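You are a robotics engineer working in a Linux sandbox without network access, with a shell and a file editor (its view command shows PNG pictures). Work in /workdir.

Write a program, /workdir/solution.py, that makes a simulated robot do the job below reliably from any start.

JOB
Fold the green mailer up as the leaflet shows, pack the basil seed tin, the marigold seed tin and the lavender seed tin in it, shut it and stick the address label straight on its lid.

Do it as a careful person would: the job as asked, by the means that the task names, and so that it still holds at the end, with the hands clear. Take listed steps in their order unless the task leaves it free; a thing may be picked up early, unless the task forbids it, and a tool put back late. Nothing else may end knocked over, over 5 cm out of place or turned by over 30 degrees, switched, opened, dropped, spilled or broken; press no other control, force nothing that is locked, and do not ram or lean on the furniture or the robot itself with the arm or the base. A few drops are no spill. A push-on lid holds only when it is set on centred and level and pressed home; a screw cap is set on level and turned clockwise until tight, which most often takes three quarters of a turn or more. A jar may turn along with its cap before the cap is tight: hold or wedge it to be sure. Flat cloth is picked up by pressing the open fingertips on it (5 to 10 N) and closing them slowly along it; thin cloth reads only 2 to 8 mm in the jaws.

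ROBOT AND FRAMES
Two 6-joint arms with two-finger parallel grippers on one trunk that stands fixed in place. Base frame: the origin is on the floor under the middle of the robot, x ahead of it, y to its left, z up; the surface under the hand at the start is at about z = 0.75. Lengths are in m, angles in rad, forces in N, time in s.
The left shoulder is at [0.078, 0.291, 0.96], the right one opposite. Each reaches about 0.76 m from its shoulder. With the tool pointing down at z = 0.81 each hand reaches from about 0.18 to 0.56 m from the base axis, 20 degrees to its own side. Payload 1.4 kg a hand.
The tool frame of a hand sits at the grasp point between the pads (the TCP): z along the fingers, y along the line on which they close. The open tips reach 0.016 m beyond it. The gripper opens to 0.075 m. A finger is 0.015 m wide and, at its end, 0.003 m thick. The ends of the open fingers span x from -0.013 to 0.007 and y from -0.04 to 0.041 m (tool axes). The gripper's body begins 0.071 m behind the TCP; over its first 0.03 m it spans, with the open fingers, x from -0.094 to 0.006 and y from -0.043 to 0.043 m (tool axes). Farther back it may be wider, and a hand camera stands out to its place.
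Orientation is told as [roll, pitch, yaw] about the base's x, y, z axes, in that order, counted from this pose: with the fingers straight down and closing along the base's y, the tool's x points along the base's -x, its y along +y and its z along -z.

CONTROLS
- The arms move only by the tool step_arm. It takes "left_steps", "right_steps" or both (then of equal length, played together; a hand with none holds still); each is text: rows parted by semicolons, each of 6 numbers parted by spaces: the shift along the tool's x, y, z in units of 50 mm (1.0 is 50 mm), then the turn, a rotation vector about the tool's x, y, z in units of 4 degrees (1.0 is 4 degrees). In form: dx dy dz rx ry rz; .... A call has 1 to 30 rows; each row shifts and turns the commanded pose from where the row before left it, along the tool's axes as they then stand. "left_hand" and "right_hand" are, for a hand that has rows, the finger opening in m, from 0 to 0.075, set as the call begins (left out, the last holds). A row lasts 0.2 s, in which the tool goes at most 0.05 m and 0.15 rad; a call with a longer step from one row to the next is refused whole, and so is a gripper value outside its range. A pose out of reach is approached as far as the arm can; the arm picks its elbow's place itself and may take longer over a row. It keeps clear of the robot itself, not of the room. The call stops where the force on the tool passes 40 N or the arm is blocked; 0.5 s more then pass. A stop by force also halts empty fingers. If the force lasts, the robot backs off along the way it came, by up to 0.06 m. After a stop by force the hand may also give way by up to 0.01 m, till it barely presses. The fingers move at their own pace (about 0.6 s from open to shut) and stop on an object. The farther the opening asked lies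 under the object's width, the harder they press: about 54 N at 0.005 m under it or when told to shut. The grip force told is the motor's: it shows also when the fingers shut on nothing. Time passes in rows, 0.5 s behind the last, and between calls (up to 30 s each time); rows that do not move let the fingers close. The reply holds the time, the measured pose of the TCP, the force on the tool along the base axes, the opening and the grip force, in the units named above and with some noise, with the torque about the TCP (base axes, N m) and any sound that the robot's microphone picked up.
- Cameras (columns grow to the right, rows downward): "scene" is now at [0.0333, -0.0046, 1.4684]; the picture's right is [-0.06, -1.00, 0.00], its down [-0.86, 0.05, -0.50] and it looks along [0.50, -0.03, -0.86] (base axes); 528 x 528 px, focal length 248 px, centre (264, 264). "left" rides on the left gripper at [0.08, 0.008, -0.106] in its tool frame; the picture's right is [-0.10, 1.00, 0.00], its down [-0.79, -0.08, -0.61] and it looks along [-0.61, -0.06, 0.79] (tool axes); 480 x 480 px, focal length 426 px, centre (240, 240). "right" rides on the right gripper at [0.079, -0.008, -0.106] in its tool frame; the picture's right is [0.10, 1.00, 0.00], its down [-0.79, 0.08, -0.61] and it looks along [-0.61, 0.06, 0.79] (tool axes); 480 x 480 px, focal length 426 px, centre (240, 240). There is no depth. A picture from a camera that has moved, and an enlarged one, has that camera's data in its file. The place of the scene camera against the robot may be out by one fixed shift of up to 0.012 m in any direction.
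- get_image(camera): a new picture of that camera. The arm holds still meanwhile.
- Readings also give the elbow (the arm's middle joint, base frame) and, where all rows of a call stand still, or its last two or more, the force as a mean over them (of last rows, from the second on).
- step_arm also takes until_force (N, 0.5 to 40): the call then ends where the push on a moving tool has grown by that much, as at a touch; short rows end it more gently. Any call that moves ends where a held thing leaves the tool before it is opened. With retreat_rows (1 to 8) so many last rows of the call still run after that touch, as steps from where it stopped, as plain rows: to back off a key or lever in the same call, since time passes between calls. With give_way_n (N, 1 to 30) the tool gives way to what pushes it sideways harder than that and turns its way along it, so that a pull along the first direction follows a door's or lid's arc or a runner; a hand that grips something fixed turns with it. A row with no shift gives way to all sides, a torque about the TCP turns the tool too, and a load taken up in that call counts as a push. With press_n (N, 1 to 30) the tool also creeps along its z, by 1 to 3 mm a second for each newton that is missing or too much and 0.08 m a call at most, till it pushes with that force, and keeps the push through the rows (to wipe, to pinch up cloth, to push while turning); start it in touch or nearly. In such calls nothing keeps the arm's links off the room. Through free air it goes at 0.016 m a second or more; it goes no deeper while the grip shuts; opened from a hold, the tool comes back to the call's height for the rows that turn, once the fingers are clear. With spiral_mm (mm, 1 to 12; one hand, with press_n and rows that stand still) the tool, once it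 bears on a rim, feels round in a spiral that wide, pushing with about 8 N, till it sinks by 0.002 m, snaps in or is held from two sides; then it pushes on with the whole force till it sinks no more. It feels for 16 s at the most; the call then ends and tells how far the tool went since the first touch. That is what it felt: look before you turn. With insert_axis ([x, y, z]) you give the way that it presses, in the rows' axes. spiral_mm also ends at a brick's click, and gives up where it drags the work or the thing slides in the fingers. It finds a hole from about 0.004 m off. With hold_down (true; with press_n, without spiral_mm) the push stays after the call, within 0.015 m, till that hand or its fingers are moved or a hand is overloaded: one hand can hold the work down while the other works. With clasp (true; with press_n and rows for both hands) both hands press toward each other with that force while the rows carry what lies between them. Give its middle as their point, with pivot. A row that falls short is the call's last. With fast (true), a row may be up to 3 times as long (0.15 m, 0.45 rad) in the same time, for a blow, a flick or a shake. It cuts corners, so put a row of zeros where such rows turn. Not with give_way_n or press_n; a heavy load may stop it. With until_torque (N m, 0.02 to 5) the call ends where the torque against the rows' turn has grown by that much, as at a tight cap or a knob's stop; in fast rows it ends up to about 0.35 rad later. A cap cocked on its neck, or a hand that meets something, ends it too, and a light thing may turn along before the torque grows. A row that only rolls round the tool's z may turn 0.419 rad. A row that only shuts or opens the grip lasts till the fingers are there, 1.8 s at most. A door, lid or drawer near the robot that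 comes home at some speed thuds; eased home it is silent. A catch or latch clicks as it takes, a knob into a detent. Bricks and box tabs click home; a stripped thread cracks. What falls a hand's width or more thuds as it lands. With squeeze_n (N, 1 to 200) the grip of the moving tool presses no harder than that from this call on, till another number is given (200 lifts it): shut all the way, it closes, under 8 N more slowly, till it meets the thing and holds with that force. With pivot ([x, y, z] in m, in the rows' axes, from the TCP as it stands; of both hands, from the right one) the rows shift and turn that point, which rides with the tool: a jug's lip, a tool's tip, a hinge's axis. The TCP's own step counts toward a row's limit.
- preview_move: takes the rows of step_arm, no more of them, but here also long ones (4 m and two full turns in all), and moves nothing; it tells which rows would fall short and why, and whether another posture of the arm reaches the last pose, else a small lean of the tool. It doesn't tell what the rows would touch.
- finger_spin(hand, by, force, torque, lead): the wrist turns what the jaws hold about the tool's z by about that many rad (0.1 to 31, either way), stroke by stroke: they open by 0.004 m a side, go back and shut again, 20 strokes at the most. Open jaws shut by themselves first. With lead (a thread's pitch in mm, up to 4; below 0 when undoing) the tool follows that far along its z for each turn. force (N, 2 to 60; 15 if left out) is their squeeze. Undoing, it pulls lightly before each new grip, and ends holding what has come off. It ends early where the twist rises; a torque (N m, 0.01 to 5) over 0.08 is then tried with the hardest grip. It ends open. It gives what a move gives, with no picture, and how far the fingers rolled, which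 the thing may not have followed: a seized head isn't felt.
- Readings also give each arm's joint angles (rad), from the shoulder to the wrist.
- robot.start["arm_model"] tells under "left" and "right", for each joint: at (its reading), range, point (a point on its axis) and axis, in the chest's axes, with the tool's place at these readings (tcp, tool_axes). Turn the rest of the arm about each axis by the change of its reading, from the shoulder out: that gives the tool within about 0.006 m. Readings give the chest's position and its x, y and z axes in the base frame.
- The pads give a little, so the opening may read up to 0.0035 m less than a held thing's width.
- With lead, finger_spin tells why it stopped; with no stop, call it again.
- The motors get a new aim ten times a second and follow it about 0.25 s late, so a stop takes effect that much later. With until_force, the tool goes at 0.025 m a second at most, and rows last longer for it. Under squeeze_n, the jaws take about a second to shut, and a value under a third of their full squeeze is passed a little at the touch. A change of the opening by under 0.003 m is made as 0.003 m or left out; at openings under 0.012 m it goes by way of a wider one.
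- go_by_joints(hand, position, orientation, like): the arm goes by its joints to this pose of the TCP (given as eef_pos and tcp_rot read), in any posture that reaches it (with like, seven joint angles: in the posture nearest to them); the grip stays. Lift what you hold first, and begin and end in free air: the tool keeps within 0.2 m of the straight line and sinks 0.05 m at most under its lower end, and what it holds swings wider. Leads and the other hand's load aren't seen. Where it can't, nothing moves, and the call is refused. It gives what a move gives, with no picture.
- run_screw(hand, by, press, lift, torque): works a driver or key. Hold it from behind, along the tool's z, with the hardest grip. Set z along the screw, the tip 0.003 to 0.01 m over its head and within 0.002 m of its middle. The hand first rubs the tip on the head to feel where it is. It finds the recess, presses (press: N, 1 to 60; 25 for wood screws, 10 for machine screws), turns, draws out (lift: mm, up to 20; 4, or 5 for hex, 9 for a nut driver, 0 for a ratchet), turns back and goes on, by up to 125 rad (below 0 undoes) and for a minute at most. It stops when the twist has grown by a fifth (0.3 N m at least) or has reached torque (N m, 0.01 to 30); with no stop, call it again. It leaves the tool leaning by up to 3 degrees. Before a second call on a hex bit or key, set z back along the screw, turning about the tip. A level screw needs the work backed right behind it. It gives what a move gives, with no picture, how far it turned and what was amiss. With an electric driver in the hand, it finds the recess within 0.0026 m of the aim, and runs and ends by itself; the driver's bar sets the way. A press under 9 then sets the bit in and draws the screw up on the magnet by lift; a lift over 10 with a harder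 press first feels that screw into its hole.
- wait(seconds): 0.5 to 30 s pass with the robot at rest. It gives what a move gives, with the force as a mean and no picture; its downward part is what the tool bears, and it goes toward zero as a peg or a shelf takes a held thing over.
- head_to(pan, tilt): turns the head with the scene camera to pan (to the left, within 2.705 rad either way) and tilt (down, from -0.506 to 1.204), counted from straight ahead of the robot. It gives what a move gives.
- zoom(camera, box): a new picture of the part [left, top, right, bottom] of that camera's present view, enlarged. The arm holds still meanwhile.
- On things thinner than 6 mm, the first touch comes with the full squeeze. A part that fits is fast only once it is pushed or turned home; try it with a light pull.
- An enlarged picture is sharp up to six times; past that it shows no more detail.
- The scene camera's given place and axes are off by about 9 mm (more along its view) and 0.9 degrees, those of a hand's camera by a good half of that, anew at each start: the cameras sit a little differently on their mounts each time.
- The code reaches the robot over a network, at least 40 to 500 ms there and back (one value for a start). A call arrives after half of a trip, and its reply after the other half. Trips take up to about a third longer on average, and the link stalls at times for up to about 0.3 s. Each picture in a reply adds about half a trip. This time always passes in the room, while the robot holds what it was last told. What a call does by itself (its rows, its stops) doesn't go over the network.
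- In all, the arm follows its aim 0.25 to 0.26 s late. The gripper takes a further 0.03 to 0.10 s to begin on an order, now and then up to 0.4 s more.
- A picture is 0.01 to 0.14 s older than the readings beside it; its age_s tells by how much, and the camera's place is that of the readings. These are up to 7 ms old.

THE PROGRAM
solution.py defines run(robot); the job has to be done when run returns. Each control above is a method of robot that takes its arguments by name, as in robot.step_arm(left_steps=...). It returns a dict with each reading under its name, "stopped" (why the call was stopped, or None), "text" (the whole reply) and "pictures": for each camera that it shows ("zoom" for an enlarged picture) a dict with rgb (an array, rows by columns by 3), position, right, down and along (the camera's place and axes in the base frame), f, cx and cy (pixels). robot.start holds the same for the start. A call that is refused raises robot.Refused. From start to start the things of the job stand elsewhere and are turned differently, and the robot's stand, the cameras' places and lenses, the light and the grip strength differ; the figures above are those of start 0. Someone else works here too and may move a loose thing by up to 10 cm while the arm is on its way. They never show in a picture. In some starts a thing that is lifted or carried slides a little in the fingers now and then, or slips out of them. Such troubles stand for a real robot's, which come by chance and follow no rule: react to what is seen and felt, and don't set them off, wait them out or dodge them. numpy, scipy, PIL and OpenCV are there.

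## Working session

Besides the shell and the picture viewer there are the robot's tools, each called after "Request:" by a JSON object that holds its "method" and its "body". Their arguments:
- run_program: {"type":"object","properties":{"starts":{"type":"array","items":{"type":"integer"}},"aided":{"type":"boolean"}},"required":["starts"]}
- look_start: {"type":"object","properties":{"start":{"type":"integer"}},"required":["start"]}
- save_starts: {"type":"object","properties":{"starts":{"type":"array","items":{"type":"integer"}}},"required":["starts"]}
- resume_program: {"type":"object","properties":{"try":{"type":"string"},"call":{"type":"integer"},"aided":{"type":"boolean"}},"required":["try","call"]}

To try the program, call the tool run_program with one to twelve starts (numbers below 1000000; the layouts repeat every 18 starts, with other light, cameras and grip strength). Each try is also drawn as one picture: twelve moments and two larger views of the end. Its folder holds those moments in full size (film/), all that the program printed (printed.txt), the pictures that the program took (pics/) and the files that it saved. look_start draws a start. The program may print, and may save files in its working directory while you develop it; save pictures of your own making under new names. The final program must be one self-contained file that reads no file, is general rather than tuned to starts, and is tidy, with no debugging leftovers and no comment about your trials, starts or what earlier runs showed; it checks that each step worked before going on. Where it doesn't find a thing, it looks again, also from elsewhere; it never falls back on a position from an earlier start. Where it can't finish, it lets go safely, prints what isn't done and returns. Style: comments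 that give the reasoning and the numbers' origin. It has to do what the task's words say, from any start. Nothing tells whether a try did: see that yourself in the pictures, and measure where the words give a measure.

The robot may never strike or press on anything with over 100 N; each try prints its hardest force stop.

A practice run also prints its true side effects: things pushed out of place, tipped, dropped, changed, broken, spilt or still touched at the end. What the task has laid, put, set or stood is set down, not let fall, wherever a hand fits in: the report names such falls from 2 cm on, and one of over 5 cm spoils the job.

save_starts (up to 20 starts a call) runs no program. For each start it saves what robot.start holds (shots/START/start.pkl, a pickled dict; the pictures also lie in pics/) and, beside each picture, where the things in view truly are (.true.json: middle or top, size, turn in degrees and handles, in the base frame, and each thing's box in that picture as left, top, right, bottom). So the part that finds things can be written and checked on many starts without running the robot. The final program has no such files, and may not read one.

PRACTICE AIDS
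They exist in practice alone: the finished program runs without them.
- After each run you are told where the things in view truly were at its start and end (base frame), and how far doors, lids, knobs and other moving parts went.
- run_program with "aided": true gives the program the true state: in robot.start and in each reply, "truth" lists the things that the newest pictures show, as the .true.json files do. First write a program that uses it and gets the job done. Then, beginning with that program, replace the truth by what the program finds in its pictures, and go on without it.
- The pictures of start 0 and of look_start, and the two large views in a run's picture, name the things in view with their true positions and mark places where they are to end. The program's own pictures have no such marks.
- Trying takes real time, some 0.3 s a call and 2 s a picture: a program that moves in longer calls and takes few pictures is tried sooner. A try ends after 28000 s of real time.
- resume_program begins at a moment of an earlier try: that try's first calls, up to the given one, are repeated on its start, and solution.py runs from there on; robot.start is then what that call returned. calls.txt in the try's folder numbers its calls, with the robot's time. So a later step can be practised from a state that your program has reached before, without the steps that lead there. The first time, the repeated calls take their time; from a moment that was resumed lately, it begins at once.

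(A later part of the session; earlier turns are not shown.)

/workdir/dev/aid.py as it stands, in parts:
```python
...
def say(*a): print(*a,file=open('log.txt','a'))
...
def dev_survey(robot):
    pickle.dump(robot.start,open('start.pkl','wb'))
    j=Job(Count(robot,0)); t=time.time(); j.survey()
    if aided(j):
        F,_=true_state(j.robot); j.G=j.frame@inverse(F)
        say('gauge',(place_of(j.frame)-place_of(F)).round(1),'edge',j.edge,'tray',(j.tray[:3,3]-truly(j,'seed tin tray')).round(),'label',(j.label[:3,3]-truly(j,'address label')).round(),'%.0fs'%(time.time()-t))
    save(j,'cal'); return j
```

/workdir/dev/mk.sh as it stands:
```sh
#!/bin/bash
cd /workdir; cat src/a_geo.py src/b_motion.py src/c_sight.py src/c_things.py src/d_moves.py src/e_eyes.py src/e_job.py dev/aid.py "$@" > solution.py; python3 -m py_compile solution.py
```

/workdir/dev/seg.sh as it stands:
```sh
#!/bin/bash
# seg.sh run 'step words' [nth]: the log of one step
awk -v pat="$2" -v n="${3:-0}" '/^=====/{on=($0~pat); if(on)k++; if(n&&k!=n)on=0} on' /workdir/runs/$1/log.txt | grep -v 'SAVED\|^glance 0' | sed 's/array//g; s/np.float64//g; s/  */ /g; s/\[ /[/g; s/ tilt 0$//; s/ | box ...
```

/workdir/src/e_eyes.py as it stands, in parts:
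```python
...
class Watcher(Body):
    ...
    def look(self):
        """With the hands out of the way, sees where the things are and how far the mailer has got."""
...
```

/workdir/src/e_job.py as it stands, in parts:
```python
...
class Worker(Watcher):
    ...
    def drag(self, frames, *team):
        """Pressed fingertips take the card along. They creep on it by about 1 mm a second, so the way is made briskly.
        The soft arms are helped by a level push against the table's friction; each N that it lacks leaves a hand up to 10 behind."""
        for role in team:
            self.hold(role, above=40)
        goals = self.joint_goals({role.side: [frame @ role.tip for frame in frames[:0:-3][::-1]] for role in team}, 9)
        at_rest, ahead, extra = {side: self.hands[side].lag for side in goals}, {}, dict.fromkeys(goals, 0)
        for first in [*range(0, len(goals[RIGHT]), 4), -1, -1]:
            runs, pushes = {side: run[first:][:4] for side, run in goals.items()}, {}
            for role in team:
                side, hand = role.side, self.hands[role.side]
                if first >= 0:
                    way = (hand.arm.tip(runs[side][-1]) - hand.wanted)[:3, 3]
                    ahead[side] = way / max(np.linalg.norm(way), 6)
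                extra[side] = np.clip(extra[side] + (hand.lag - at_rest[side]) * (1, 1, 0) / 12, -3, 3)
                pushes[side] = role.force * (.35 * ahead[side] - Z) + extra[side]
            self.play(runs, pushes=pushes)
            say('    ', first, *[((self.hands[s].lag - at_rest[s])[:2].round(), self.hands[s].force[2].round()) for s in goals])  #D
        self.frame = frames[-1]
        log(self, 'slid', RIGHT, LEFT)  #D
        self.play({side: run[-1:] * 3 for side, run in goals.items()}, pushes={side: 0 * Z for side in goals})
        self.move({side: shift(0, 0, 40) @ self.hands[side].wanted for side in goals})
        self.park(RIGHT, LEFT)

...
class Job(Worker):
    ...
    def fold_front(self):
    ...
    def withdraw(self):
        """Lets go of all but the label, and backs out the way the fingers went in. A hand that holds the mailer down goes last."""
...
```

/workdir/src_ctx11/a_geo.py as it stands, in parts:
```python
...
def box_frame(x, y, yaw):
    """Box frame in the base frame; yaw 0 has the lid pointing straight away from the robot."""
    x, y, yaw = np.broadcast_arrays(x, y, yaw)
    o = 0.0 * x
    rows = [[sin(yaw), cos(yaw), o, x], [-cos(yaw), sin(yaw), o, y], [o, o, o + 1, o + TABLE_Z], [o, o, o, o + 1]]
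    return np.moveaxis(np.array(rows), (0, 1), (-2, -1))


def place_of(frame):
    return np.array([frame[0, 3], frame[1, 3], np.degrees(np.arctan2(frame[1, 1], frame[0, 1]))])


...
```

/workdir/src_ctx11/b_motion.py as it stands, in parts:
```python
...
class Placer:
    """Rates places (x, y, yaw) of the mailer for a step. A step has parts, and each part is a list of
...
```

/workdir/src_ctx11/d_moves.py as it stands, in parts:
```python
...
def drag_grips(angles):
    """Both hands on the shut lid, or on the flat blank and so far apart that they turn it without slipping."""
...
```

```bash
cd /workdir; tail -1 /tmp/m1/out.txt; cat > dev/z4.py <<'E'
def run(robot):
    j=dev_survey(robot); j.look(); home=place_of(j.frame); goals=[]
    _drag=Job.drag
    def drag(s,fr,*t): goals.append(place_of(fr[-1])); say('WANT',goals[-1].round()); _drag(s,fr,*t)
    Job.drag=drag
    try: j.fold_front(); return
    except Moved: pass
    for goal in (home, goals[0], goals[0]+(15,0,0), goals[0]+(15,0,-12)):
        j.look(); placer=Placer(j.arms, j.things.values(), j.edge, j.angles)
        try:
            way,team=placer.way(place_of(j.frame),goal,drag_grips(j.angles)); j.drag(box_frame(*way.T),*team)
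        except Trouble as e: say('TROUBLE',e); j.withdraw()
    j.look()
E
dev/mk.sh dev/z4.py
```

```text
14 1518s cpu 65s  D[358 -134 40] frwa frwa C[428 -34 -92] bawa bawa C[442 -102 -6] rifrea rifrea C[442 -108 -10] ribaea ribaea C[344 -230 -10] lefrea lefrea C[330 -230 -8] lebaea lebaea C[395 -146 -8] crriinwa crriinwa rorisiwa C[391 -134 -20] crleinwa crleinwa rolesiwa C[358 -146 -14] lewi lewi C[353 -104 -10] riwi riwi tu pabati pamati palati C[419 -12 22] shli <l 1 [419 -12 22]> shli lilifoantr shli stla <l 1 [419 -12 22]> prlaflli
```

Request:
{"method": "run_program", "body": {"starts": [207,140,130,173], "aided": true}}

```text
start 207: the program ran to its end; ended at 476 s after 245 calls; force stops 0; side effects: none; picture: runs/090_start207/film.png
truly, at the start (base frame, m): green mailer middle [0.296, -0.103, 0.751], turned -72.0 degrees; basil seed tin middle [0.317, 0.255, 0.782], turned -85.0 degrees; green mailer inside top [0.3, -0.102, 0.752], turned -72.0 degrees; marigold seed tin middle [0.323, 0.179, 0.782], turned -85.0 degrees; lavender seed tin middle [0.393, 0.261, 0.782], turned -85.0 degrees; address label middle [0.373, -0.427, 0.825], turned -90.0 degrees; tomato seed tin middle [0.399, 0.186, 0.782], turned -85.0 degrees; seed tin tray middle [0.358, 0.22, 0.765], turned -85.0 degrees; green mailer left inner wall middle [0.243, 0.053, 0.751], turned to 0.0 degrees (shut 90.0, open 0.0); green mailer left back ear middle [0.335, 0.022, 0.751], turned to 0.0 degrees (shut 90.0, open 0.0); green mailer right outer wall middle [0.331, -0.209, 0.751], turned to -0.0 degrees (shut 90.0, open 0.0); green mailer left wall top middle [0.252, 0.028, 0.751], turned to 0.0 degrees (shut 90.0, open 0.0); green mailer front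 wall middle [0.222, -0.128, 0.751], turned to 0.0 degrees (shut 90.0, open 0.0); green mailer right front ear middle [0.256, -0.229, 0.751], turned to -0.0 degrees (shut 90.0, open 0.0); green mailer right wall top middle [0.339, -0.234, 0.751], turned to 0.0 degrees (shut 90.0, open 0.0); green mailer left lid wing middle [0.415, 0.038, 0.751], turned to 0.0 degrees (shut 90.0, open 0.0)
truly, at the end (base frame, m): green mailer middle [0.354, -0.103, 0.751], turned -50.0 degrees; basil seed tin middle [0.317, 0.255, 0.782], turned -85.0 degrees; green mailer inside top [0.357, -0.101, 0.752], turned -50.0 degrees; marigold seed tin middle [0.323, 0.179, 0.782], turned -85.0 degrees; lavender seed tin middle [0.393, 0.261, 0.782], turned -85.0 degrees; address label middle [0.373, -0.427, 0.825], turned -90.0 degrees; label feeder middle [0.408, -0.427, 0.787], turned -90.0 degrees; seed tin tray middle [0.358, 0.22, 0.765], turned -85.0 degrees; green mailer right front ear middle [0.363, -0.234, 0.751], turned to 0.0 degrees (shut 90.0, open 0.0); label roll middle [0.525, 0.4, 0.772], turned 180.0 degrees; calculator zero key middle [0.466, -0.644, 0.766], slid to -0.0 (shut 0.0, open 0.002); tomato seed tin middle [0.399, 0.186, 0.782], turned -85.0 degrees; green mailer front wall middle [0.294, -0.153, 0.751], turned to 0.0 degrees (shut 90.0, open 0.0); laminating pouch middle [0.525, 0.57, 0.751], turned -92.0 degrees; green mailer right inner wall middle [0.46, -0.23, 0.751], turned to 0.1 degrees (shut 90.0, open 0.0); green mailer right wall top middle [0.442, -0.21, 0.751], turned to 0.1 degrees (shut 90.0, open 0.0)
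truly, parts that move: green mailer left inner wall turns from 90 (shut) to 0 (open) degrees: 0 at the start, 0 to 0 on the way, 0 at the end; green mailer left back ear turns from 90 (shut) to 0 (open) degrees: 0 at the start, 0 to 0 on the way, 0 at the end; green mailer right outer wall turns from 90 (shut) to 0 (open) degrees: -0 at the start, -0 to -0 on the way, -0 at the end; green mailer left wall top turns from 90 (shut) to 0 (open) degrees: 0 at the start, 0 to 0 on the way, 0 at the end; green mailer front wall turns from 90 (shut) to 0 (open) degrees: 0 at the start, 0 to 0 on the way, 0 at the end; green mailer right front ear turns from 90 (shut) to 0 (open) degrees: -0 at the start, -0 to -0 on the way, 0 at the end; green mailer right wall top turns from 90 (shut) to 0 (open) degrees: 0 at the start, -0.1 to 0.2 on the way, 0.1 at the end; green mailer left lid wing turns from 90 (shut) to 0 (open) degrees: 0 at the start, 0 to 0 on the way, 0 at the end

start 140: the program ran to its end; ended at 521 s after 239 calls; force stops 0; side effects: none; picture: runs/090_start140/film.png
truly, at the start (base frame, m): green mailer middle [0.353, -0.132, 0.751], turned -80.0 degrees; basil seed tin middle [0.35, 0.236, 0.782], turned -88.0 degrees; green mailer inside top [0.357, -0.131, 0.752], turned -80.0 degrees; marigold seed tin middle [0.352, 0.16, 0.782], turned -88.0 degrees; lavender seed tin middle [0.425, 0.238, 0.782], turned -88.0 degrees; address label middle [0.424, -0.47, 0.825], turned -90.0 degrees; tomato seed tin middle [0.428, 0.163, 0.782], turned -88.0 degrees; green mailer left inner wall middle [0.323, 0.031, 0.751], turned to 0.0 degrees (shut 90.0, open 0.0); seed tin tray middle [0.389, 0.199, 0.765], turned -88.0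 degrees; green mailer left wall top middle [0.328, 0.004, 0.751], turned to 0.0 degrees (shut 90.0, open 0.0); green mailer left outer wall middle [0.333, -0.023, 0.751], turned to -0.0 degrees (shut 90.0, open 0.0); green mailer left back ear middle [0.409, -0.013, 0.751], turned to 0.0 degrees (shut 90.0, open 0.0); green mailer left front ear middle [0.258, -0.041, 0.751], turned to -0.0 degrees (shut 90.0, open 0.0); green mailer front wall middle [0.276, -0.146, 0.751], turned to 0.0 degrees (shut 90.0, open 0.0); green mailer right front ear middle [0.296, -0.251, 0.751], turned to -0.0 degrees (shut 90.0, open 0.0); green mailer left lid wing middle [0.491, -0.009, 0.751], turned to 0.0 degrees (shut 90.0, open 0.0)
truly, at the end (base frame, m): green mailer middle [0.384, -0.131, 0.751], turned -56.0 degrees; basil seed tin middle [0.35, 0.236, 0.782], turned -88.0 degrees; green mailer inside top [0.387, -0.128, 0.752], turned -56.0 degrees; marigold seed tin middle [0.352, 0.16, 0.782], turned -88.0 degrees; lavender seed tin middle [0.425, 0.238, 0.782], turned -88.0 degrees; address label middle [0.424, -0.47, 0.825], turned -90.0 degrees; label feeder middle [0.46, -0.47, 0.787], turned -90.0 degrees; green mailer right front ear middle [0.379, -0.262, 0.751], turned to 0.0 degrees (shut 90.0, open 0.0); seed tin tray middle [0.389, 0.199, 0.765], turned -88.0 degrees; green mailer front wall middle [0.319, -0.174, 0.751], turned to 0.0 degrees (shut 90.0, open 0.0); green mailer right inner wall middle [0.476, -0.268, 0.751], turned to -0.0 degrees (shut 90.0, open 0.0); green mailer right wall top middle [0.461, -0.246, 0.751], turned to 0.2 degrees (shut 90.0, open 0.0); green mailer right outer wall middle [0.445, -0.223, 0.751], turned to -0.0 degrees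 (shut 90.0, open 0.0); tomato seed tin middle [0.428, 0.163, 0.782], turned -88.0 degrees; label roll middle [0.575, 0.35, 0.772], turned 180.0 degrees; laminating pouch middle [0.575, 0.52, 0.751], turned -92.0 degrees
truly, parts that move: green mailer left inner wall turns from 90 (shut) to 0 (open) degrees: 0 at the start, 0 to 0.2 on the way, 0.1 at the end; green mailer left wall top turns from 90 (shut) to 0 (open) degrees: 0 at the start, -0.1 to 0.1 on the way, 0.1 at the end; green mailer left outer wall turns from 90 (shut) to 0 (open) degrees: -0 at the start, -0.1 to -0 on the way, -0 at the end; green mailer left back ear turns from 90 (shut) to 0 (open) degrees: 0 at the start, 0 to 0 on the way, 0 at the end; green mailer left front ear turns from 90 (shut) to 0 (open) degrees: -0 at the start, -0 to -0 on the way, 0 at the end; green mailer front wall turns from 90 (shut) to 0 (open) degrees: 0 at the start, 0 to 0 on the way, 0 at the end; green mailer right front ear turns from 90 (shut) to 0 (open) degrees: -0 at the start, -0 to -0 on the way, 0 at the end; green mailer left lid wing turns from 90 (shut) to 0 (open) degrees: 0 at the start, 0 to 0 on the way, 0 at the end

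start 130: the program ran to its end; ended at 507 s after 248 calls; force stops 0; side effects: none; picture: runs/090_start130/film.png
truly, at the start (base frame, m): green mailer middle [0.336, -0.229, 0.751], turned -111.0 degrees; basil seed tin middle [0.356, 0.179, 0.782], turned -90.0 degrees; green mailer inside top [0.339, -0.23, 0.752], turned -111.0 degrees; marigold seed tin middle [0.356, 0.103, 0.782], turned -90.0 degrees; lavender seed tin middle [0.432, 0.18, 0.782], turned -90.0 degrees; address label middle [0.424, -0.52, 0.825], turned -90.0 degrees; green mailer right outer wall middle [0.296, -0.332, 0.751], turned to -0.0 degrees (shut 90.0, open 0.0); green mailer front wall middle [0.263, -0.201, 0.751], turned to 0.0 degrees (shut 90.0, open 0.0); green mailer right front ear middle [0.226, -0.3, 0.751], turned to -0.0 degrees (shut 90.0, open 0.0); green mailer right wall top middle [0.286, -0.358, 0.751], turned to 0.0 degrees (shut 90.0, open 0.0); green mailer back wall middle [0.409, -0.257, 0.751], turned to -0.0 degrees (shut 90.0, open 0.0); green mailer right inner wall middle [0.276, -0.383, 0.751], turned to 0.0 degrees (shut 90.0, open 0.0); green mailer right back ear middle [0.369, -0.356, 0.751], turned to 0.0 degrees (shut 90.0, open 0.0); seed tin tray middle [0.394, 0.142, 0.765], turned -90.0 degrees; tomato seed tin middle [0.432, 0.104, 0.782], turned -90.0 degrees; green mailer left front ear middle [0.302, -0.102, 0.751], turned to -0.0 degrees (shut 90.0, open 0.0)
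truly, at the end (base frame, m): green mailer middle [0.369, -0.244, 0.751], turned -64.0 degrees; basil seed tin middle [0.356, 0.179, 0.782], turned -90.0 degrees; green mailer inside top [0.373, -0.243, 0.752], turned -64.0 degrees; marigold seed tin middle [0.356, 0.103, 0.782], turned -90.0 degrees; lavender seed tin middle [0.432, 0.18, 0.782], turned -90.0 degrees; address label middle [0.424, -0.52, 0.825], turned -90.0 degrees; green mailer right front ear middle [0.347, -0.374, 0.751], turned to 0.0 degrees (shut 90.0, open 0.0); green mailer front wall middle [0.299, -0.279, 0.751], turned to 0.0 degrees (shut 90.0, open 0.0); label feeder middle [0.46, -0.52, 0.787], turned -90.0 degrees; green mailer right wall top middle [0.43, -0.369, 0.751], turned to 0.2 degrees (shut 90.0, open 0.0); green mailer right outer wall middle [0.418, -0.344, 0.751], turned to -0.0 degrees (shut 90.0, open 0.0); green mailer right inner wall middle [0.442, -0.393, 0.751], turned to -0.0 degrees (shut 90.0, open 0.0); green mailer left front ear middle [0.253, -0.183, 0.751], turned to 0.0 degrees (shut 90.0, open 0.0); green mailer right back ear middle [0.485, -0.306, 0.751], turned to 0.0 degrees (shut 90.0, open 0.0); green mailer back wall middle [0.44, -0.21, 0.751], turned to -0.0 degrees (shut 90.0, open 0.0); green mailer left outer wall middle [0.32, -0.145, 0.751], turned to 0.0 degrees (shut 90.0, open 0.0)
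truly, parts that move: green mailer right outer wall turns from 90 (shut) to 0 (open) degrees: -0 at the start, -0 to -0 on the way, -0 at the end; green mailer front wall turns from 90 (shut) to 0 (open) degrees: 0 at the start, 0 to 0 on the way, 0 at the end; green mailer right front ear turns from 90 (shut) to 0 (open) degrees: -0 at the start, -0 to -0 on the way, 0 at the end; green mailer right wall top turns from 90 (shut) to 0 (open) degrees: 0 at the start, 0 to 0.2 on the way, 0.2 at the end; green mailer back wall turns from 90 (shut) to 0 (open) degrees: -0 at the start, -0 to -0 on the way, -0 at the end; green mailer right inner wall turns from 90 (shut) to 0 (open) degrees: 0 at the start, 0 to 0 on the way, -0 at the end; green mailer right back ear turns from 90 (shut) to 0 (open) degrees: 0 at the start, 0 to 0 on the way, 0 at the end; green mailer left front ear turns from 90 (shut) to 0 (open) degrees: -0 at the start, -0 to -0 on the way, 0 at the end

start 173: the program ran to its end; ended at 553 s after 247 calls; force stops 0; side effects: none; picture: runs/090_start173/film.png
truly, at the start (base frame, m): green mailer middle [0.358, 0.045, 0.751], turned -72.0 degrees; basil seed tin middle [0.364, 0.418, 0.782], turned -90.0 degrees; green mailer inside top [0.362, 0.046, 0.752], turned -72.0 degrees; marigold seed tin middle [0.364, 0.342, 0.782], turned -90.0 degrees; lavender seed tin middle [0.44, 0.418, 0.782], turned -90.0 degrees; address label middle [0.424, -0.32, 0.825], turned -90.0 degrees; green mailer front wall middle [0.284, 0.02, 0.751], turned to 0.0 degrees (shut 90.0, open 0.0); green mailer right front ear middle [0.319, -0.08, 0.751], turned to -0.0 degrees (shut 90.0, open 0.0); green mailer left front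 ear middle [0.252, 0.122, 0.751], turned to -0.0 degrees (shut 90.0, open 0.0); green mailer right outer wall middle [0.393, -0.06, 0.751], turned to -0.0 degrees (shut 90.0, open 0.0); green mailer right wall top middle [0.402, -0.086, 0.751], turned to 0.0 degrees (shut 90.0, open 0.0); green mailer left outer wall middle [0.323, 0.15, 0.751], turned to -0.0 degrees (shut 90.0, open 0.0); green mailer back wall middle [0.433, 0.07, 0.751], turned to -0.0 degrees (shut 90.0, open 0.0); green mailer right inner wall middle [0.41, -0.112, 0.751], turned to 0.0 degrees (shut 90.0, open 0.0); green mailer left wall top middle [0.315, 0.176, 0.751], turned to 0.0 degrees (shut 90.0, open 0.0); green mailer right back ear middle [0.465, -0.032, 0.751], turned to 0.0 degrees (shut 90.0, open 0.0)
truly, at the end (base frame, m): green mailer middle [0.363, 0.046, 0.751], turned -144.0 degrees; basil seed tin middle [0.364, 0.418, 0.782], turned -90.0 degrees; green mailer inside top [0.366, 0.042, 0.752], turned -144.0 degrees; marigold seed tin middle [0.364, 0.342, 0.782], turned -90.0 degrees; lavender seed tin middle [0.44, 0.418, 0.782], turned -90.0 degrees; address label middle [0.424, -0.32, 0.825], turned -90.0 degrees; seed tin tray middle [0.402, 0.38, 0.765], turned -90.0 degrees; tomato seed tin middle [0.44, 0.342, 0.782], turned -90.0 degrees; label feeder middle [0.46, -0.32, 0.787], turned -90.0 degrees; grey mouse scroll wheel middle [0.367, -0.726, 0.777], turned to 0.0 degrees (shut 0.0, open 360.0); calculator zero key middle [0.516, -0.544, 0.766], slid to -0.0 (shut 0.0, open 0.002); calculator point key middle [0.516, -0.568, 0.766], slid to -0.0 (shut 0.0, open 0.002); grey mouse middle [0.35, -0.75, 0.769], turned 145.0 degrees; calculator equals key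 middle [0.516, -0.592, 0.766], slid to -0.0 (shut 0.0, open 0.002); calculator one key middle [0.537, -0.544, 0.766], slid to -0.0 (shut 0.0, open 0.002); calculator plus key middle [0.516, -0.616, 0.766], slid to -0.0 (shut 0.0, open 0.002)
truly, parts that move: green mailer front wall turns from 90 (shut) to 0 (open) degrees: 0 at the start, 0 to 0 on the way, 0 at the end; green mailer right front ear turns from 90 (shut) to 0 (open) degrees: -0 at the start, -0 to -0 on the way, 0 at the end; green mailer left front ear turns from 90 (shut) to 0 (open) degrees: -0 at the start, -0 to -0 on the way, 0 at the end; green mailer right outer wall turns from 90 (shut) to 0 (open) degrees: -0 at the start, -0 to -0 on the way, 0 at the end; green mailer right wall top turns from 90 (shut) to 0 (open) degrees: 0 at the start, 0 to 0.2 on the way, 0.2 at the end; green mailer left outer wall turns from 90 (shut) to 0 (open) degrees: -0 at the start, -0 to -0 on the way, -0 at the end; green mailer back wall turns from 90 (shut) to 0 (open) degrees: -0 at the start, -0 to -0 on the way, -0 at the end; green mailer right inner wall turns from 90 (shut) to 0 (open) degrees: 0 at the start, 0 to 0 on the way, -0 at the end
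```

```bash
cd /workdir; tail -1 /tmp/m1/out.txt; for d in runs/090*; do echo "## $d"; awk '/^WANT|^     |^seen|TROUBLE|SAYS/{print}' $d/log.txt | sed 's/array//g; s/np.float64//g; s/[(),]//g; s/\.0//g; s/\.\([] ]\)/\1/g; s/  */ /g; s/\] [A-Za-z].*/]/; s/\[ /[/g' | tr '\n' '|' | sed 's/WANT/\nWANT/g'; echo; done
```

```text
17 1517s cpu 58s  frwa C[475 -140 -102] bawa bawa C[484 -144 -10] rifrea rifrea C[415 -114 -10] ribaea ribaea C[400 -128 -8] lefrea lefrea C[400 -160 -2] lebaea lebaea C[428 -162 -2] crriinwa crriinwa rorisiwa C[405 -108 -6] crleinwa crleinwa rolesiwa C[414 -66 -6] lewi lewi C[423 -18 0] riwi riwi C[405 -92 -32] tu tu C[433 -44 -32] pabati pabati pamati palati C[438 -16 24] shli <l 1 [438 -16 24]> shli lilifoantr shli stla <l 1 [438 -16 24]> prlaflli
## runs/090_start130
seen [335 -226 -21] |
WANT [358 -242 36]| 0 [24 -6] 14 [-7 -1] 7| 4 [-9 -2] 6 [0 -1] 10| 8 [-14 -0] 8 [-3 -1] 8| 12 [4 4] 10 [-9 -9] 12| 16 [3 4] 9 [1 -2] 11| -1 [3 3] 10 [1 -2] 11| -1 [3 3] 9 [1 -2] 10|seen [357 -238 23]|
WANT [335 -226 -21]| 0 [-0 -3] 8 [2 2] 11| 4 [2 -3] 9 [3 2] 10| 8 [3 -2] 8 [2 1] 10| 12 [1 -1] 9 [-1 1] 10| 16 [-1 -2] 9 [-2 1] 10| -1 [-1 -2] 9 [-2 1] 10| -1 [-0 -2] 9 [-1 1] 12|seen [337 -229 -14]|
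WANT [358 -242 36]| 0 [7 -4] 8 [-4 -0] 6| 4 [-6 -3] 8 [-7 -1] 8| 8 [11 -2] 10 [-3 -3] 9| 12 [0 -2] 8 [-4 -4] 10| -1 [-0 -1] 9 [-4 -4] 11| -1 [-0 -0] 10 [-3 -2] 8|seen [362 -236 26]|
WANT [373 -242 36]| 0 [6 -2] 12 [-5 -9] 9| -1 [5 -2] 11 [-5 -8] 11| -1 [4 -1] 9 [-4 -6] 8|seen [371 -241 33]|
WANT [373 -242 24]| 0 [6 4] 7 [4 1] 11| 4 [2 1] 9 [4 1] 11| -1 [2 1] 8 [3 1] 10| -1 [2 -0] 4 [3 1] 12|seen [368 -241 26]|
## runs/090_start140
seen [352 -129 11] |
WANT [366 -130 42]| 0 [15 3] 10 [-6 -2] 8| 4 [11 3] 14 [-5 -4] 8| 8 [-21 -11] 7 [-5 -3] 11| -1 [-21 -9] 8 [-4 -2] 10| -1 [-19 -8] 9 [-4 -2] 11|seen [377 -122 37]|
WANT [352 -129 11]| 0 [7 4] 9 [1 -3] 10| 4 [-0 -0] 8 [8 -1] 11| 8 [-2 -2] 8 [5 -2] 10| -1 [-2 -2] 9 [5 -2] 11| -1 [-1 -2] 10 [1 -3] 11|seen [354 -126 16]|
WANT [366 -130 42]| 0 [3 -1] 11 [-5 -2] 9| 4 [3 -2] 11 [-7 -7] 10| -1 [2 -1] 9 [-6 -6] 10| -1 [1 0] 10 [-4 -4] 9|seen [370 -124 34]|
WANT [381 -130 42]| 0 [19 5] 13 [-1 -11] 12| -1 [-24 -4] 0 [-2 12] 9| -1 [-31 -7] 7 [-4 14] 8|seen [377 -144 38]|
WANT [381 -130 30]| 0 [13 -3] 10 [10 -5] 8| 4 [-17 -1] 7 [-13 -3] 11| 8 [-11 -2] 10 [-0 0] 10| -1 [-10 -2] 14 [-0 0] 11| -1 [-9 -1] 12 [-0 0] 11|seen [384 -128 34]|
## runs/090_start173
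seen [362 48 18]|
WANT [354 52 -46]| 0 [4 -1] 9 [7 2] 13| 4 [2 2] 10 [15 1] 13| 8 [-2 2] 9 [2 0] 8| 12 [-2 -1] 8 [-12 3] 7| 16 [-5 2] 12 [-1 -4] 11| 20 [-4 1] 10 [-0 -5] 10| -1 [-4 1] 10 [-1 -5] 10| -1 [-3 0] 11 [-1 -5] 10|seen [350 54 -27]|
WANT [362 48 18]| 0 [1 1] 8 [2 -0] 8| 4 [6 -1] 12 [-2 -0] 8| 8 [-4 0] 12 [-1 -1] 7| 12 [-4 0] 8 [1 -1] 8| 16 [9 2] 12 [-2 -2] 8| -1 [7 2] 8 [-1 -2] 8| -1 [-6 1] 4 [2 1] 7|seen [367 54 7]|
WANT [354 52 -46]| 0 [3 1] 10 [7 -1] 12| 4 [-3 3] 9 [15 -2] 12| 8 [-4 2] 6 [3 -1] 10| 12 [-1 0] 12 [-6 2] 9| 16 [-3 3] 11 [-5 1] 10| -1 [-3 2] 12 [-5 0] 10| -1 [-3 2] 12 [-4 1] 11|seen [352 53 -33]|
WANT [369 52 -46]| 0 [-3 0] 8 [8 0] 11| 4 [-1 3] 9 [2 3] 11| -1 [-0 1] 9 [0 0] 9| -1 [0 0] 8 [0 0] 10|seen [367 50 -44]|
WANT [369 52 -58]| 0 [-2 -0] 8 [2 0] 12| 4 [-4 -0] 8 [6 -3] 10| -1 [-3 -0] 10 [5 -2] 11| -1 [-2 -0] 10 [4 -2] 8|seen [367 49 -54]|
## runs/090_start207
seen [293 -100 19] |
WANT [345 -102 50]| 0 [17 5] 11 [0 2] 8| 4 [-8 -3] 9 [7 -7] 8| 8 [3 -0] 9 [2 -1] 7| 12 [-2 -1] 10 [1 1] 6| -1 [-2 -1] 10 [-0 -1] 6| -1 [-2 -1] 11 [1 0] 7|seen [344 -102 44]|
WANT [293 -100 19]| 0 [8 2] 8 [1 -0] 11| 4 [3 -1] 9 [3 -3] 9| 8 [2 1] 8 [3 -2] 10| -1 [2 1] 6 [2 -2] 9| -1 [2 1] 7 [2 -2] 10|seen [296 -102 23]|
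WANT [345 -102 50]| 0 [16 2] 11 [0 -3] 6| 4 [13 3] 10 [2 -4] 6| 8 [-6 -1] 8 [2 -3] 7| 12 [-9 -0] 9 [1 1] 9| -1 [-9 -1] 11 [1 0] 7| -1 [-9 -1] 11 [0 -0] 6|seen [338 -104 45]|
WANT [360 -102 50]| 0 [7 1] 11 [-2 -2] 8| 4 [12 5] 12 [0 1] 10| -1 [11 4] 11 [0 1] 10| -1 [-30 -9] 0 [-1 -1] 9|seen [356 -103 49]|
WANT [360 -102 38]| 0 [12 0] 9 [5 -2] 6| 4 [-3 -1] 11 [3 -4] 10| 8 [-10 0] 9 [2 -6] 10| 12 [1 -1] 10 [8 -5] 11| 16 [4 -0] 11 [2 -3] 9| -1 [4 -0] 10 [1 -2] 9| -1 [4 0] 8 [-7 3] 6|seen [351 -100 40]|
```

```bash
cd /workdir; sed -i 's|(hand.lag - at_rest\[side\]) \* (1, 1, 0) / 12|(hand.lag - at_rest[side]) * (1, 1, 0) / 16|' src/e_job.py; W=170 dev/seg.sh 089_start197 'pack the basil' 0 | head -40; W=170 dev/seg.sh 089_start207 'roll over the left' 0 | head -30; W=170 dev/seg.sh 089_start212 'fold up the front' 3; awk '$1>=213 && $1<=222' runs/089_start212/forces.txt | cut -c1-120
```

```text
===== pack the basil tin
place [407. -98. -33.] 0.18 [435. -44. -32.] 1.00
pinched R p=[-34 -56 26] lag=[-1 2 0] F=[-1 0 0] w=1.7 |
slid R p=[-35 -54 25] lag=[0 1 1] F=[-1 0 3] w=1.7 | | box [-2 1] -1 tilt 1
 [m2 #12]
seen [437. -44. -32.] front=89 back=89 lid=-36 tuck=75 Rfe=90 Rbe=90 Ro=90 Rt=90 Ri=90 Rw=92 Lfe=90 Lbe=90 Lo=90 Lt=90 Li=90 Lw=93
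look | front=90 back=89 lid=-35 tuck=71 Rfe=90 Rbe=90 Ro=90 Rt=95 Ri=85 Rw=91 Lfe=90 Lbe=90 Lo=90 Lt=96 Li=84 Lw=94
===== pack the basil tin
place [437. -44. -32.] 1.00
way 1.00 0
 [m3 #1]
over L p=[-239 -72 77] lag=[-4 4 3] F=[1 -1 -1] w=63.6 |
 tin in box [-246. -66. 32.] in hand [11. 4. 44.] 0
confirm basil tin [([2., 1., 0.])]
tin L p=[-243 -69 29] lag=[1 0 1] F=[-1 1 1] w=0.0 |
 tin in box [-250. -36. 32.] in hand [-31. -5. 12.] 0
TROUBLE the tin is not in the jaws R p=[483 49 223] lag=[0 2 2] F=[-1 1 0] w=29.5 L p=[-243 -71 84] lag=[0 2 1] F=[0 0 -2] w=0.0 |
 [m3 #2]
seen [436. -44. -32.] front=89 back=89 lid=-33 tuck=78 Rfe=90 Rbe=90 Ro=90 Rt=90 Ri=90 Rw=91 Lfe=90 Lbe=90 Lo=90 Lt=90 Li=90 Lw=94
look | front=90 back=89 lid=-34 tuck=71 Rfe=90 Rbe=90 Ro=90 Rt=95 Ri=85 Rw=91 Lfe=90 Lbe=90 Lo=90 Lt=96 Li=84 Lw=94
===== pack the basil tin
place [436. -44. -32.] 1.00
way 1.00 0
 [m3 #3]
over L p=[-245 -41 77] lag=[-2 3 3] F=[1 -3 0] w=63.6 |
 tin in box [-250. -36. 32.] in hand [12. 3. 43.] 0
confirm basil tin [([2., 1., 0.])]
tin L p=[-247 -36 31] lag=[0 -1 -1] F=[0 -1 4] w=40.8 |
 tin in box [-249. -36. 33.] in hand [-2. 1. -1.] 0
 [m3 #4]
above L p=[-4 17 75] lag=[4 3 8] F=[0 -3 0] w=40.6 |
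 tin in box [-3. 17. 77.] in hand [-1. -1. -2.] 1
left L p=[0 21 78] lag=[0 -1 0] F=[0 0 -2] w=50.6 |
 tin in box [-0. 21. 10.] in hand [30. 1. 61.] 0
 [m3 #5]
seen [437. -44. -32.] front=89 back=89 lid=-36 tuck=75 Rfe=90 Rbe=90 Ro=90 Rt=90 Ri=90 Rw=92 Lfe=90 Lbe=90 Lo=90 Lt=90 Li=90 Lw=93
look | front=90 back=89 lid=-34 tuck=71 Rfe=90 Rbe=90 Ro=90 Rt=95 Ri=85 Rw=91 Lfe=90 Lbe=90 Lo=90 Lt=96 Li=84 Lw=94
===== roll over the left side wall
place [376. -88. -18.] 1.00
pinched L p=[-142 -3 29] lag=[-1 -3 -2] F=[0 -1 3] w=1.0 |
lifted L p=[-108 -4 73] lag=[1 -2 1] F=[-3 -3 -2] w=1.0 | Lo=55 Lt=-1 Li=51
let go L p=[-118 -17 88] lag=[2 1 2] F=[0 0 -1] w=30.0 | Lo=24 Li=82
TROUBLE INJECT R p=[27 -10 -3] lag=[-6 5 7] F=[-2 2 20] w=0.0 L p=[-118 -17 88] lag=[2 1 2] F=[0 0 -1] w=30.0 |
 [m2 #2]
seen [376. -87. -18.] front=89 back=89 lid=-47 tuck=5 Rfe=90 Rbe=90 Ro=90 Rt=90 Ri=90 Lfe=82 Lbe=90 Lo=21 Li=87 Lw=3
look | front=89 back=87 lid=-44 tuck=6 Rfe=90 Rbe=89 Ro=89 Rt=87 Ri=92 Lfe=86 Lbe=93 Lo=24 Li=82
===== roll over the left side wall
place [376. -87. -18.] 1.00
pinched L p=[-140 -4 28] lag=[-2 -2 0] F=[-1 -3 0] w=0.0 | Lo=23 Lt=1 Li=87
TROUBLE the jaws did not get hold of the inner wall R p=[48 -9 -3] lag=[-3 7 6] rot=2 F=[-2 1 19] w=0.0 L p=[-140 -4 28] lag=[-2 -2 0] F=[-1 -3 0] w=0.0 |
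 [m2 #3]
seen [374. -88. -18.] front=89 back=89 lid=-47 tuck=4 Rfe=90 Rbe=90 Ro=90 Rt=90 Ri=90 Rw=2 Lfe=82 Lbe=90 Lo=21 Li=91 Lw=3
look | front=89 back=87 lid=-44 tuck=6 Rfe=90 Rbe=89 Ro=89 Rt=87 Ri=92 Lfe=86 Lbe=93 Lo=22 Li=87
===== roll over the left side wall
place [374. -88. -18.] 0.76
upright L p=[-57 -7 61] lag=[0 1 0] F=[-1 -2 -1] w=74.0 | Lfe=89 Lo=86
 SAYS 919 stopped in row 3 (left hand): the held thing left the tool; the commanded pose is now the measured one
squeezed L p=[-82 -5 27] lag=[-2 -1 -1] F=[-1 -3 1] w=5.0 R p=[50 -5 -2] lag=[-5 5 7] rot=2 F=[0 -1 24] w=0.0 | Lbe=90 Lo=91 Lt=51 Li=128
far hold R p=[75 -9 48] lag=[-1 1 2] F=[0 1 16] w=0.0 |
opened L p=[-110 -11 32] lag=[0 -1 0] F=[5 3 -1] w=58.0 | Lt=38 Li=132
 [m2 #4]
swung L p=[-83 5 45] lag=[5 3 4] F=[5 0 0] w=57.8 | Lt=48 Li=129 | box [-3 -1] -0 tilt 1
f12 L p=[-83 2 32] lag=[5 6 8] F=[8 -1 13] w=58.0 | Lt=57 Li=123 | box [-3 -1] -0
 SAYS 948 heard: click, click
f21 L p=[-83 -2 25] lag=[5 10 15] rot=2 F=[8 -1 23] w=58.3 | Lt=88 Li=92 | box [-3 -1] -0
 [m2 #5]
seen [375. -86. -19.] front=89 back=89 lid=-42 tuck=10 Rfe=90 Rbe=90 Ro=90 Rt=90 Ri=90 Rw=13 Lfe=90 Lbe=90 Lo=90 Lt=90 Li=90 Lw=5
===== fold up the front wall
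place [374. -129. 28.] 0.60
 right [70. -103. 0.] [-0.09 0. 1. ] 20 holder [0.24 -0. -0.97] [-0. -1. -0.]
squeezed -1.8 slid 5.6 R p=[73 -79 -3] lag=[0 4 4] F=[2 0 21] w=55.4 |
pried R p=[76 -49 0] lag=[-3 -22 19] rot=5 F=[1 1 14] w=0.0 |
pry rest R p=[70 -72 42] lag=[3 1 2] F=[1 1 -1] w=73.7 |
squeezed -2.6 slid 6.6 R p=[73 -80 -2] lag=[0 5 3] F=[1 0 23] w=53.9 |
pried R p=[75 -54 -1] lag=[-1 -17 19] rot=4 F=[0 1 12] w=0.0 | front=7
pry rest R p=[72 -74 42] lag=[2 2 2] F=[0 0 -1] w=74.6 |
squeezed -3.4 slid 15.0 R p=[74 -84 -2] lag=[0 9 3] rot=2 F=[-1 1 22] w=46.6 |
pried R p=[73 -75 11] lag=[1 4 7] F=[1 -3 16] w=45.5 | front=37
pry rest R p=[71 -74 42] lag=[2 2 1] F=[0 0 -1] w=74.4 | front=16
 SAYS 219 stopped in row 1 (right hand): the force on the tool passed its limit at 40 N
TROUBLE a move was stopped: stopped in row 1 (right hand): the force on the tool passed its limit at 40 N
 [m0 #4]
seen [372. -128. 27.] front=11 Rfe=2 Lw=-2
look | front=13
213 step r L [360 -64 769] F[ 1 -1 19] w0 R [ 340 -229  774] F[0 0 0] w68 
214 step r L [360 -64 769] F[ 0  0 20] w0 R [ 344 -231  774] F[0 0 0] w68 
215 step r L [360 -64 769] F[ 0  0 18] w0 R [ 343 -229  774] F[0 0 0] w68 
216 step r L [360 -64 769] F[ 1  0 20] w0 R [ 337 -231  772] F[ 0  0 -1] w68 
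217 step r L [360 -64 769] F[ 0  0 18] w0 R [ 338 -231  768] F[0 0 3] w68 
218 step r L [361 -64 769] F[ 1  0 18] w0 R [ 334 -233  764] F[ 2  0 23] w68 
219 step r L [364 -67 775] F[0 2 5] w0 R [ 337 -232  767] F[ 0 -1  5] w49 stopped in row 1 (right hand): the force on th
220 step r L [364 -67 775] F[0 0 3] w0 R [ 339 -230  768] F[0 1 2] w60 
221 step r L [364 -67 775] F[0 1 3] w0 R [ 331 -227  831] F[ 0  0 -1] w60 
222 step r L [364 -67 775] F[-1  0  1] w0 R [ 327 -227  874] F[0 0 0] w60 
```

```bash
cd /workdir; sed -n 305,532p src/e_job.py
```

```text
        log(self, 'behind', side)  #D
        self.force_to(side, poses[2:], 6, rows=3)
        self.settle(side, 6)
        log(self, 'ear', side)  #D
        self.call("wait", seconds=10)
        self.to(side, *leaving)
        self.angles[wall + " ear", side] = 88
        self.lift_off(-side)
        self.park(side, -side)

    def stand_wall(self, side, wall, seconds=.5):
        now = self.angles[wall]
        self.go(side, ear_grasp(side, wall, now) @ back_off(45), 36)
        self.reach(side, ear_grasp(side, wall, now))
        self.pinch(side, "ear")
        self.force_to(side, [ear_grasp(side, wall, a) for a in np.linspace(now, 94, 5)], 6)
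        self.settle(side, 6)
        self.call("wait", seconds=seconds)
        log(self, 'stood', side)  #D
        self.grip(side, 30)
        self.to(side, self.at(side) @ back_off(45))
        self.angles[wall] = 88
        log(self, 'left', side)  #D

    def raise_wall(self, side, wall):
        """Once an ear is folded in, its wall can't be bent past upright; one that has sunk is stood up by that ear."""
        worker = Role(side, [(ear_grasp(side, wall, a) @ back_off(way), 36) for a in (self.angles[wall], 94) for way in (0, 45)])
        (_, holder), = self.place_for(teams([worker], self.floor_holds(-side, 12)))
        self.hold(holder)
        self.stand_wall(side, wall, 10)
        self.lift_off(-side)

    def place_for_side(self, side):
        """The roles of the other hand: on the floor while the wall is rolled, and farther off while it is pressed home."""
        roller = side_edge(side).role(side, (rim_push(side, 9, 6, 9), 0), (face_push(side, 160), 0), (inner_grasp(side, 60, 45), 0),
                                      (straddle(side, 10, 44, 36, 74), 74), (straddle(side, 90, 18, 0, 7), 7))
        presser = Role(side, [(ridge_press(side, swing, 30), 58) for swing in (82, 0)], 24)
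        far = [Role(-side, [(ridge_hold(-side), 0)], 12)] if self.angles["outer", -side] > 80 else holds(-side, [(-side * 125, 0, 2)], 14, self.angles)
        return [team[1] for team in self.place_for(teams([roller], self.floor_holds(-side, 18)), teams([presser], far))]

    def crease_roll(self, side):
        self.hold(self.place_for_side(side)[0])
        if self.angles["top", side] + self.angles["inner", side] < 15:
            self.pry(side, side_edge(side))
        beside = rim_push(side, 9, 6, 9)
        self.go(side, shift(0, 0, 35) @ beside, 0)
        self.to(side, shift(0, 0, 6) @ beside)
        self.settle(side)
        self.to(side, shift(0, 0, -5) @ beside, step=4, keep=True)
        z = float(np.clip(-3 - self.hands[side].lag[2], -3, 3))
        log(self, 'touch z=%.1f' % z, side)  #D
        self.to(side, shift(0, 0, z) @ beside, keep=True)
        self.force_to(side, [shift(0, 0, z) @ rim_push(side, 9, 6)], 4, step=4, free=Z)
        self.press(side, -4 * side * self.frame[:3, 0])
        self.force_to(side, [rim_push(side, roll, 6) for roll in range(15, 51, 7)], 8)
        log(self, 'r50', side)  #D
        # From 60 degrees on the rim can slide up the finger, which is then safe from slipping over it.
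        self.force_to(side, [rim_push(side, *key) for key in along([(50, 6), (62, 9), (80, 20)], 2)], 8, step=5)
        log(self, 'r78', side)  #D
        self.force_to(side, [face_push(side, roll) for roll in (105, 116, 127, 138, 149, 160)], 8, rows=3, pushes={side: 0 * Z})
        log(self, 'r160', side)  #D
        self.call("wait", seconds=10)
        self.to(side, *[face_push(side, roll) for roll in range(145, 69, -15)])
        self.to(side, self.at(side) @ back_off(45))
        self.angles["inner", side] = 87
        log(self, 'released', side)  #D
        self.lift_off(-side)
        self.park(side, -side)

    def lift_outer_wall(self, side):
        self.go(side, inner_grasp(side, 0, 86) @ back_off(45), 36)
        self.reach(side, inner_grasp(side, 0, 86))
        self.pinch(side, "inner wall")
        self.force_to(side, [inner_grasp(side, *key) for key in along([(0, 86), (60, 45)], 7)], 6, rows=3)
        log(self, 'lifted', side)  #D
        self.call("wait", seconds=6)
        self.to(side, *[inner_grasp(side, *key) for key in along([(60, 45), (28, 78)], 4)])
        self.grip(side, 30)
        self.to(side, self.at(side) @ back_off(40))
        self.angles.update({("outer", side): 32, ("inner", side): 78})
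        log(self, 'let go', side)  #D

    def close_side(self, side):
        low = 18 if self.angles["outer", side] > 27 else 6
        first = shift(side * (14 - low / 3), 0, 0) @ straddle(side, low, 40, 36, 74)
        self.go(side, first @ back_off(60), 74)
        self.reach(side, first)
        self.force_to(side, [straddle(side, outer, 37, 36, 74) for outer in range(90, low, -10)[::-1]], 6, rows=3)
        log(self, 'upright', side)  #D
        for key in along([(37, 36, 74), (37, 36, 56), (35, 25, 42), (26, 16, 36), (24, 7, 24), (24, 0, 7)], 2):
            self.force_to(side, [straddle(side, 90, *key)], 8, step=4, rows=3, widths={side: key[2]})
        self.grip(side, 0)
        log(self, 'squeezed', side, -side)  #D
        self.angles.update({(name, side): 90 for name in ("outer", "top", "inner", "front ear", "back ear")}, front=89, back=89, lid=-44)

    def press_home(self, side, holder):
        self.press(side, -4 * Z)
        self.let_go_floor(-side)
        self.hold(holder, above=40)
        log(self, 'far hold', -side)  #D
        # The inner finger stays low for as long as it can: higher up, the wall's spring would lift it.
        outward = side * self.frame[:3, 0]
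        for width in (14, 28, 43, 58):
            self.force_to(side, [ridge_press(side, 0, 30, width)], 4, step=4, rows=4, widths={side: width}, pushes={side: 2 * outward})
        log(self, 'opened', side)  #D
        self.force_to(side, [ridge_press(side, *key) for key in ((20, 31), (40, 32), (60, 34), (82, 35))], 5, rows=3, pushes={side: 3 * outward})
        # With less than about 6 N, the wall stays a few degrees open and its tabs miss their slots.
        self.press(side, 7 * outward)
        snap(self, 'swung', side, at=(side * 90, 0, 30), half=120)  #D
        self.clicks = 0
        self.to(side, ridge_press(side, 82, 26), step=3, keep=True)
        for force in (12, 21, 32, 33):
            with suppress(Trouble):  # a press that meets firm ground counts as blocked; the next look tells whether the wall holds
                self.press(side, 7 * outward - force * Z)
            log(self, 'f%d' % force, side)  #D
            # A hand that stays high stands on a wall that has sprung open, and would slip off it under more force.
            if self.clicks > 1 or self.hands[side].lag[2] < -1:
                break
        self.lift_off(side, 50)
        self.lift_off(-side, 50)
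        self.park(side, -side)

    def fold_side(self, side):
        near, far = self.place_for_side(side)
        self.hold(near)
        # After a try that has failed, the inner wall leans in too far to be pinched, or even hangs over the ears.
        leaning = sum(self.angles[name, side] for name in ("outer", "top", "inner")) - 90
        for wall in ("front", "back"):
            if self.angles[wall] < 84 and leaning < 56:
                self.stand_wall(side, wall)
        if self.angles["outer", side] < 22 and leaning < 20:
            self.lift_outer_wall(side)
        self.close_side(side)
        self.press_home(side, far)

    @property
    def opened(self):
        return 180 - self.angles["back"] - self.angles["lid"]

    def lid_team(self, side, out, *more):
        first = over_tuck(side, out, self.opened, 0)
        taker = Role(side, [(tip, 60) for tip in (first @ back_off(55), first, tuck_grasp(side, out))] + [(tip, 2) for tip in more])
        return [(taker, Role(-side, [(ridge_hold(-side, -22), 0)], 14))]

    def take_lid(self, side, out):
        """One hand holds the tray down, the other pulls the lid upright and pinches its tuck."""
        poses = [over_tuck(side, out, opened, self.angles["tuck"]) for opened in np.linspace(self.opened, 90, 5)]
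        self.set_down(-side, ridge_hold(-side, -22), 0, 14, above=40)
        self.go(side, poses[0] @ back_off(55), 60)
        self.to(side, *poses, tuck_grasp(side, out))
        self.settle(side)
        self.pinch(side, "lid")
        self.settle(side, within=2)
        snap(self, 'lid', side, -side, at=(0, 40, 100))  #D
        self.angles["lid"], self.angles["tuck"] = 90 - self.angles["back"], 0

    def fold_wing(self, side):
        def sweep(first, last):
            return np.linspace(first, last, 2 + int(abs(last - first) / 10))

        def on_wing(angles):
            # The held lid bows by up to 10 mm at its top, and 0.65 as much where the wing is pushed.
            bow = (inverse(self.frame) @ self.hands[-side].tip - tuck_grasp(-side, 42))[1, 3]
            return [shift(0, .65 * bow, 0) @ push(side, angle) for angle in angles]

        # A crease keeps about 0.64 of any further bend. To pass between side wall and tuck, a wing has to rest at 86 to 97.
        now = self.angles["wing", side]
        if now > 92:
            push, first, bend, last = wing_pull, now + 25, 92, now + 20
        else:
            push, first, bend, last = wing_push, min(now, 85) - 28, 157, 60
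            if side in self.wing_bends and now > 60:
                bend = min(172, self.wing_bends[side] + (92 - now) / .64)
        poses = [push(side, angle) for angle in sweep(first, bend)]
        pusher = Role(side, [(tip, 0) for tip in (poses[0] @ back_off(45), *poses[::6], poses[-1])])
        self.place_for(self.lid_team(-side, 42), [(pusher, Role(-side, [(tuck_grasp(-side, 42), 2)]))])
        self.take_lid(-side, 42)
        # The push holds the mailer on the table. Through a lid that leaned forward, it would tip the mailer.
        self.to(-side, tuck_grasp(-side, 42, 93), pushes={-side: -4 * Z})
        self.lift_off(side, 25)
        self.go(side, on_wing([first])[0] @ back_off(45))
        self.reach(side, *on_wing([first]))
        log(self, 'behind', side, -side)  #D
        for angles in (*np.array_split(sweep(first, bend)[1:], 3), [bend]):
            self.force_to(side, on_wing(angles), 6, rows=3)
        self.settle(side, 6)
        snap(self, 'wing %.0f' % bend, side, -side, at=(0, 40, 100))  #D
        self.call("wait", seconds=10)
        self.wing_bends[side] = bend
        self.to(side, *on_wing(sweep(bend, last)[1:]))
        self.to(side, self.at(side) @ back_off(45))
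        self.angles.update({("wing", side): 88}, lid=-12, tuck=6)
        self.press(-side, 0 * Z, rows=3)
        self.grip(-side, 55)
        self.to(-side, self.at(-side) @ back_off(55))
        self.park(side, -side)

    def fold_tuck(self, side):
        """Bent no more than this, the tuck rests near 72 and so will press on the front wall and keep the lid shut."""
        keys = [(90, 0), (105, 40), (135, 85), (160, 123)]
        self.place_for(self.lid_team(side, 20, *[tuck_grasp(side, 20, *key) for key in keys[2:]]))
        self.take_lid(side, 20)
        self.force_to(side, [tuck_grasp(side, 20, *key) for key in along(keys, 3)], 6, step=10, rows=3)
        self.settle(side, 6)
        snap(self, 'tuck', side, -side, at=(0, 40, 100))  #D
        self.call("wait", seconds=10)
        self.to(side, *[tuck_grasp(side, 20, *key) for key in along([keys[-1], (131, 72)], 4)])
        self.grip(side, 35)
        self.to(side, self.at(side) @ back_off(50))
        self.angles.update(lid=-41, tuck=72)
        self.lift_off(-side, 40)
        self.park(side, -side)

    def find_tin(self, name):
        """A tin that is not on the tray may have been moved, or have slipped out on its way."""
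        def find(picture, point):
            foot = find_tins(picture, self.tray[:3, 3], 90, TRAY_FLOOR).get(name)
            on_tray = foot is not None and np.abs(apply(inverse(self.tray), foot)[:2]).max() < TRAY_SIDE / 2
            return foot if on_tray else find_tins(picture, point, 170, 0).get(name)

        return self.seek(name + " tin", find, 190, np.linspace(self.tray[:3, 3], self.frame[:3, 3], 3))

    def holds_tin(self):
        return 2 * TIN_RADIUS - 6 < self.hands[LEFT].width < 2 * TIN_RADIUS + 2

    def put_tin(self, place):
        self.move({LEFT: shift(0, 0, 22) @ place})
        self.settle(LEFT)
```

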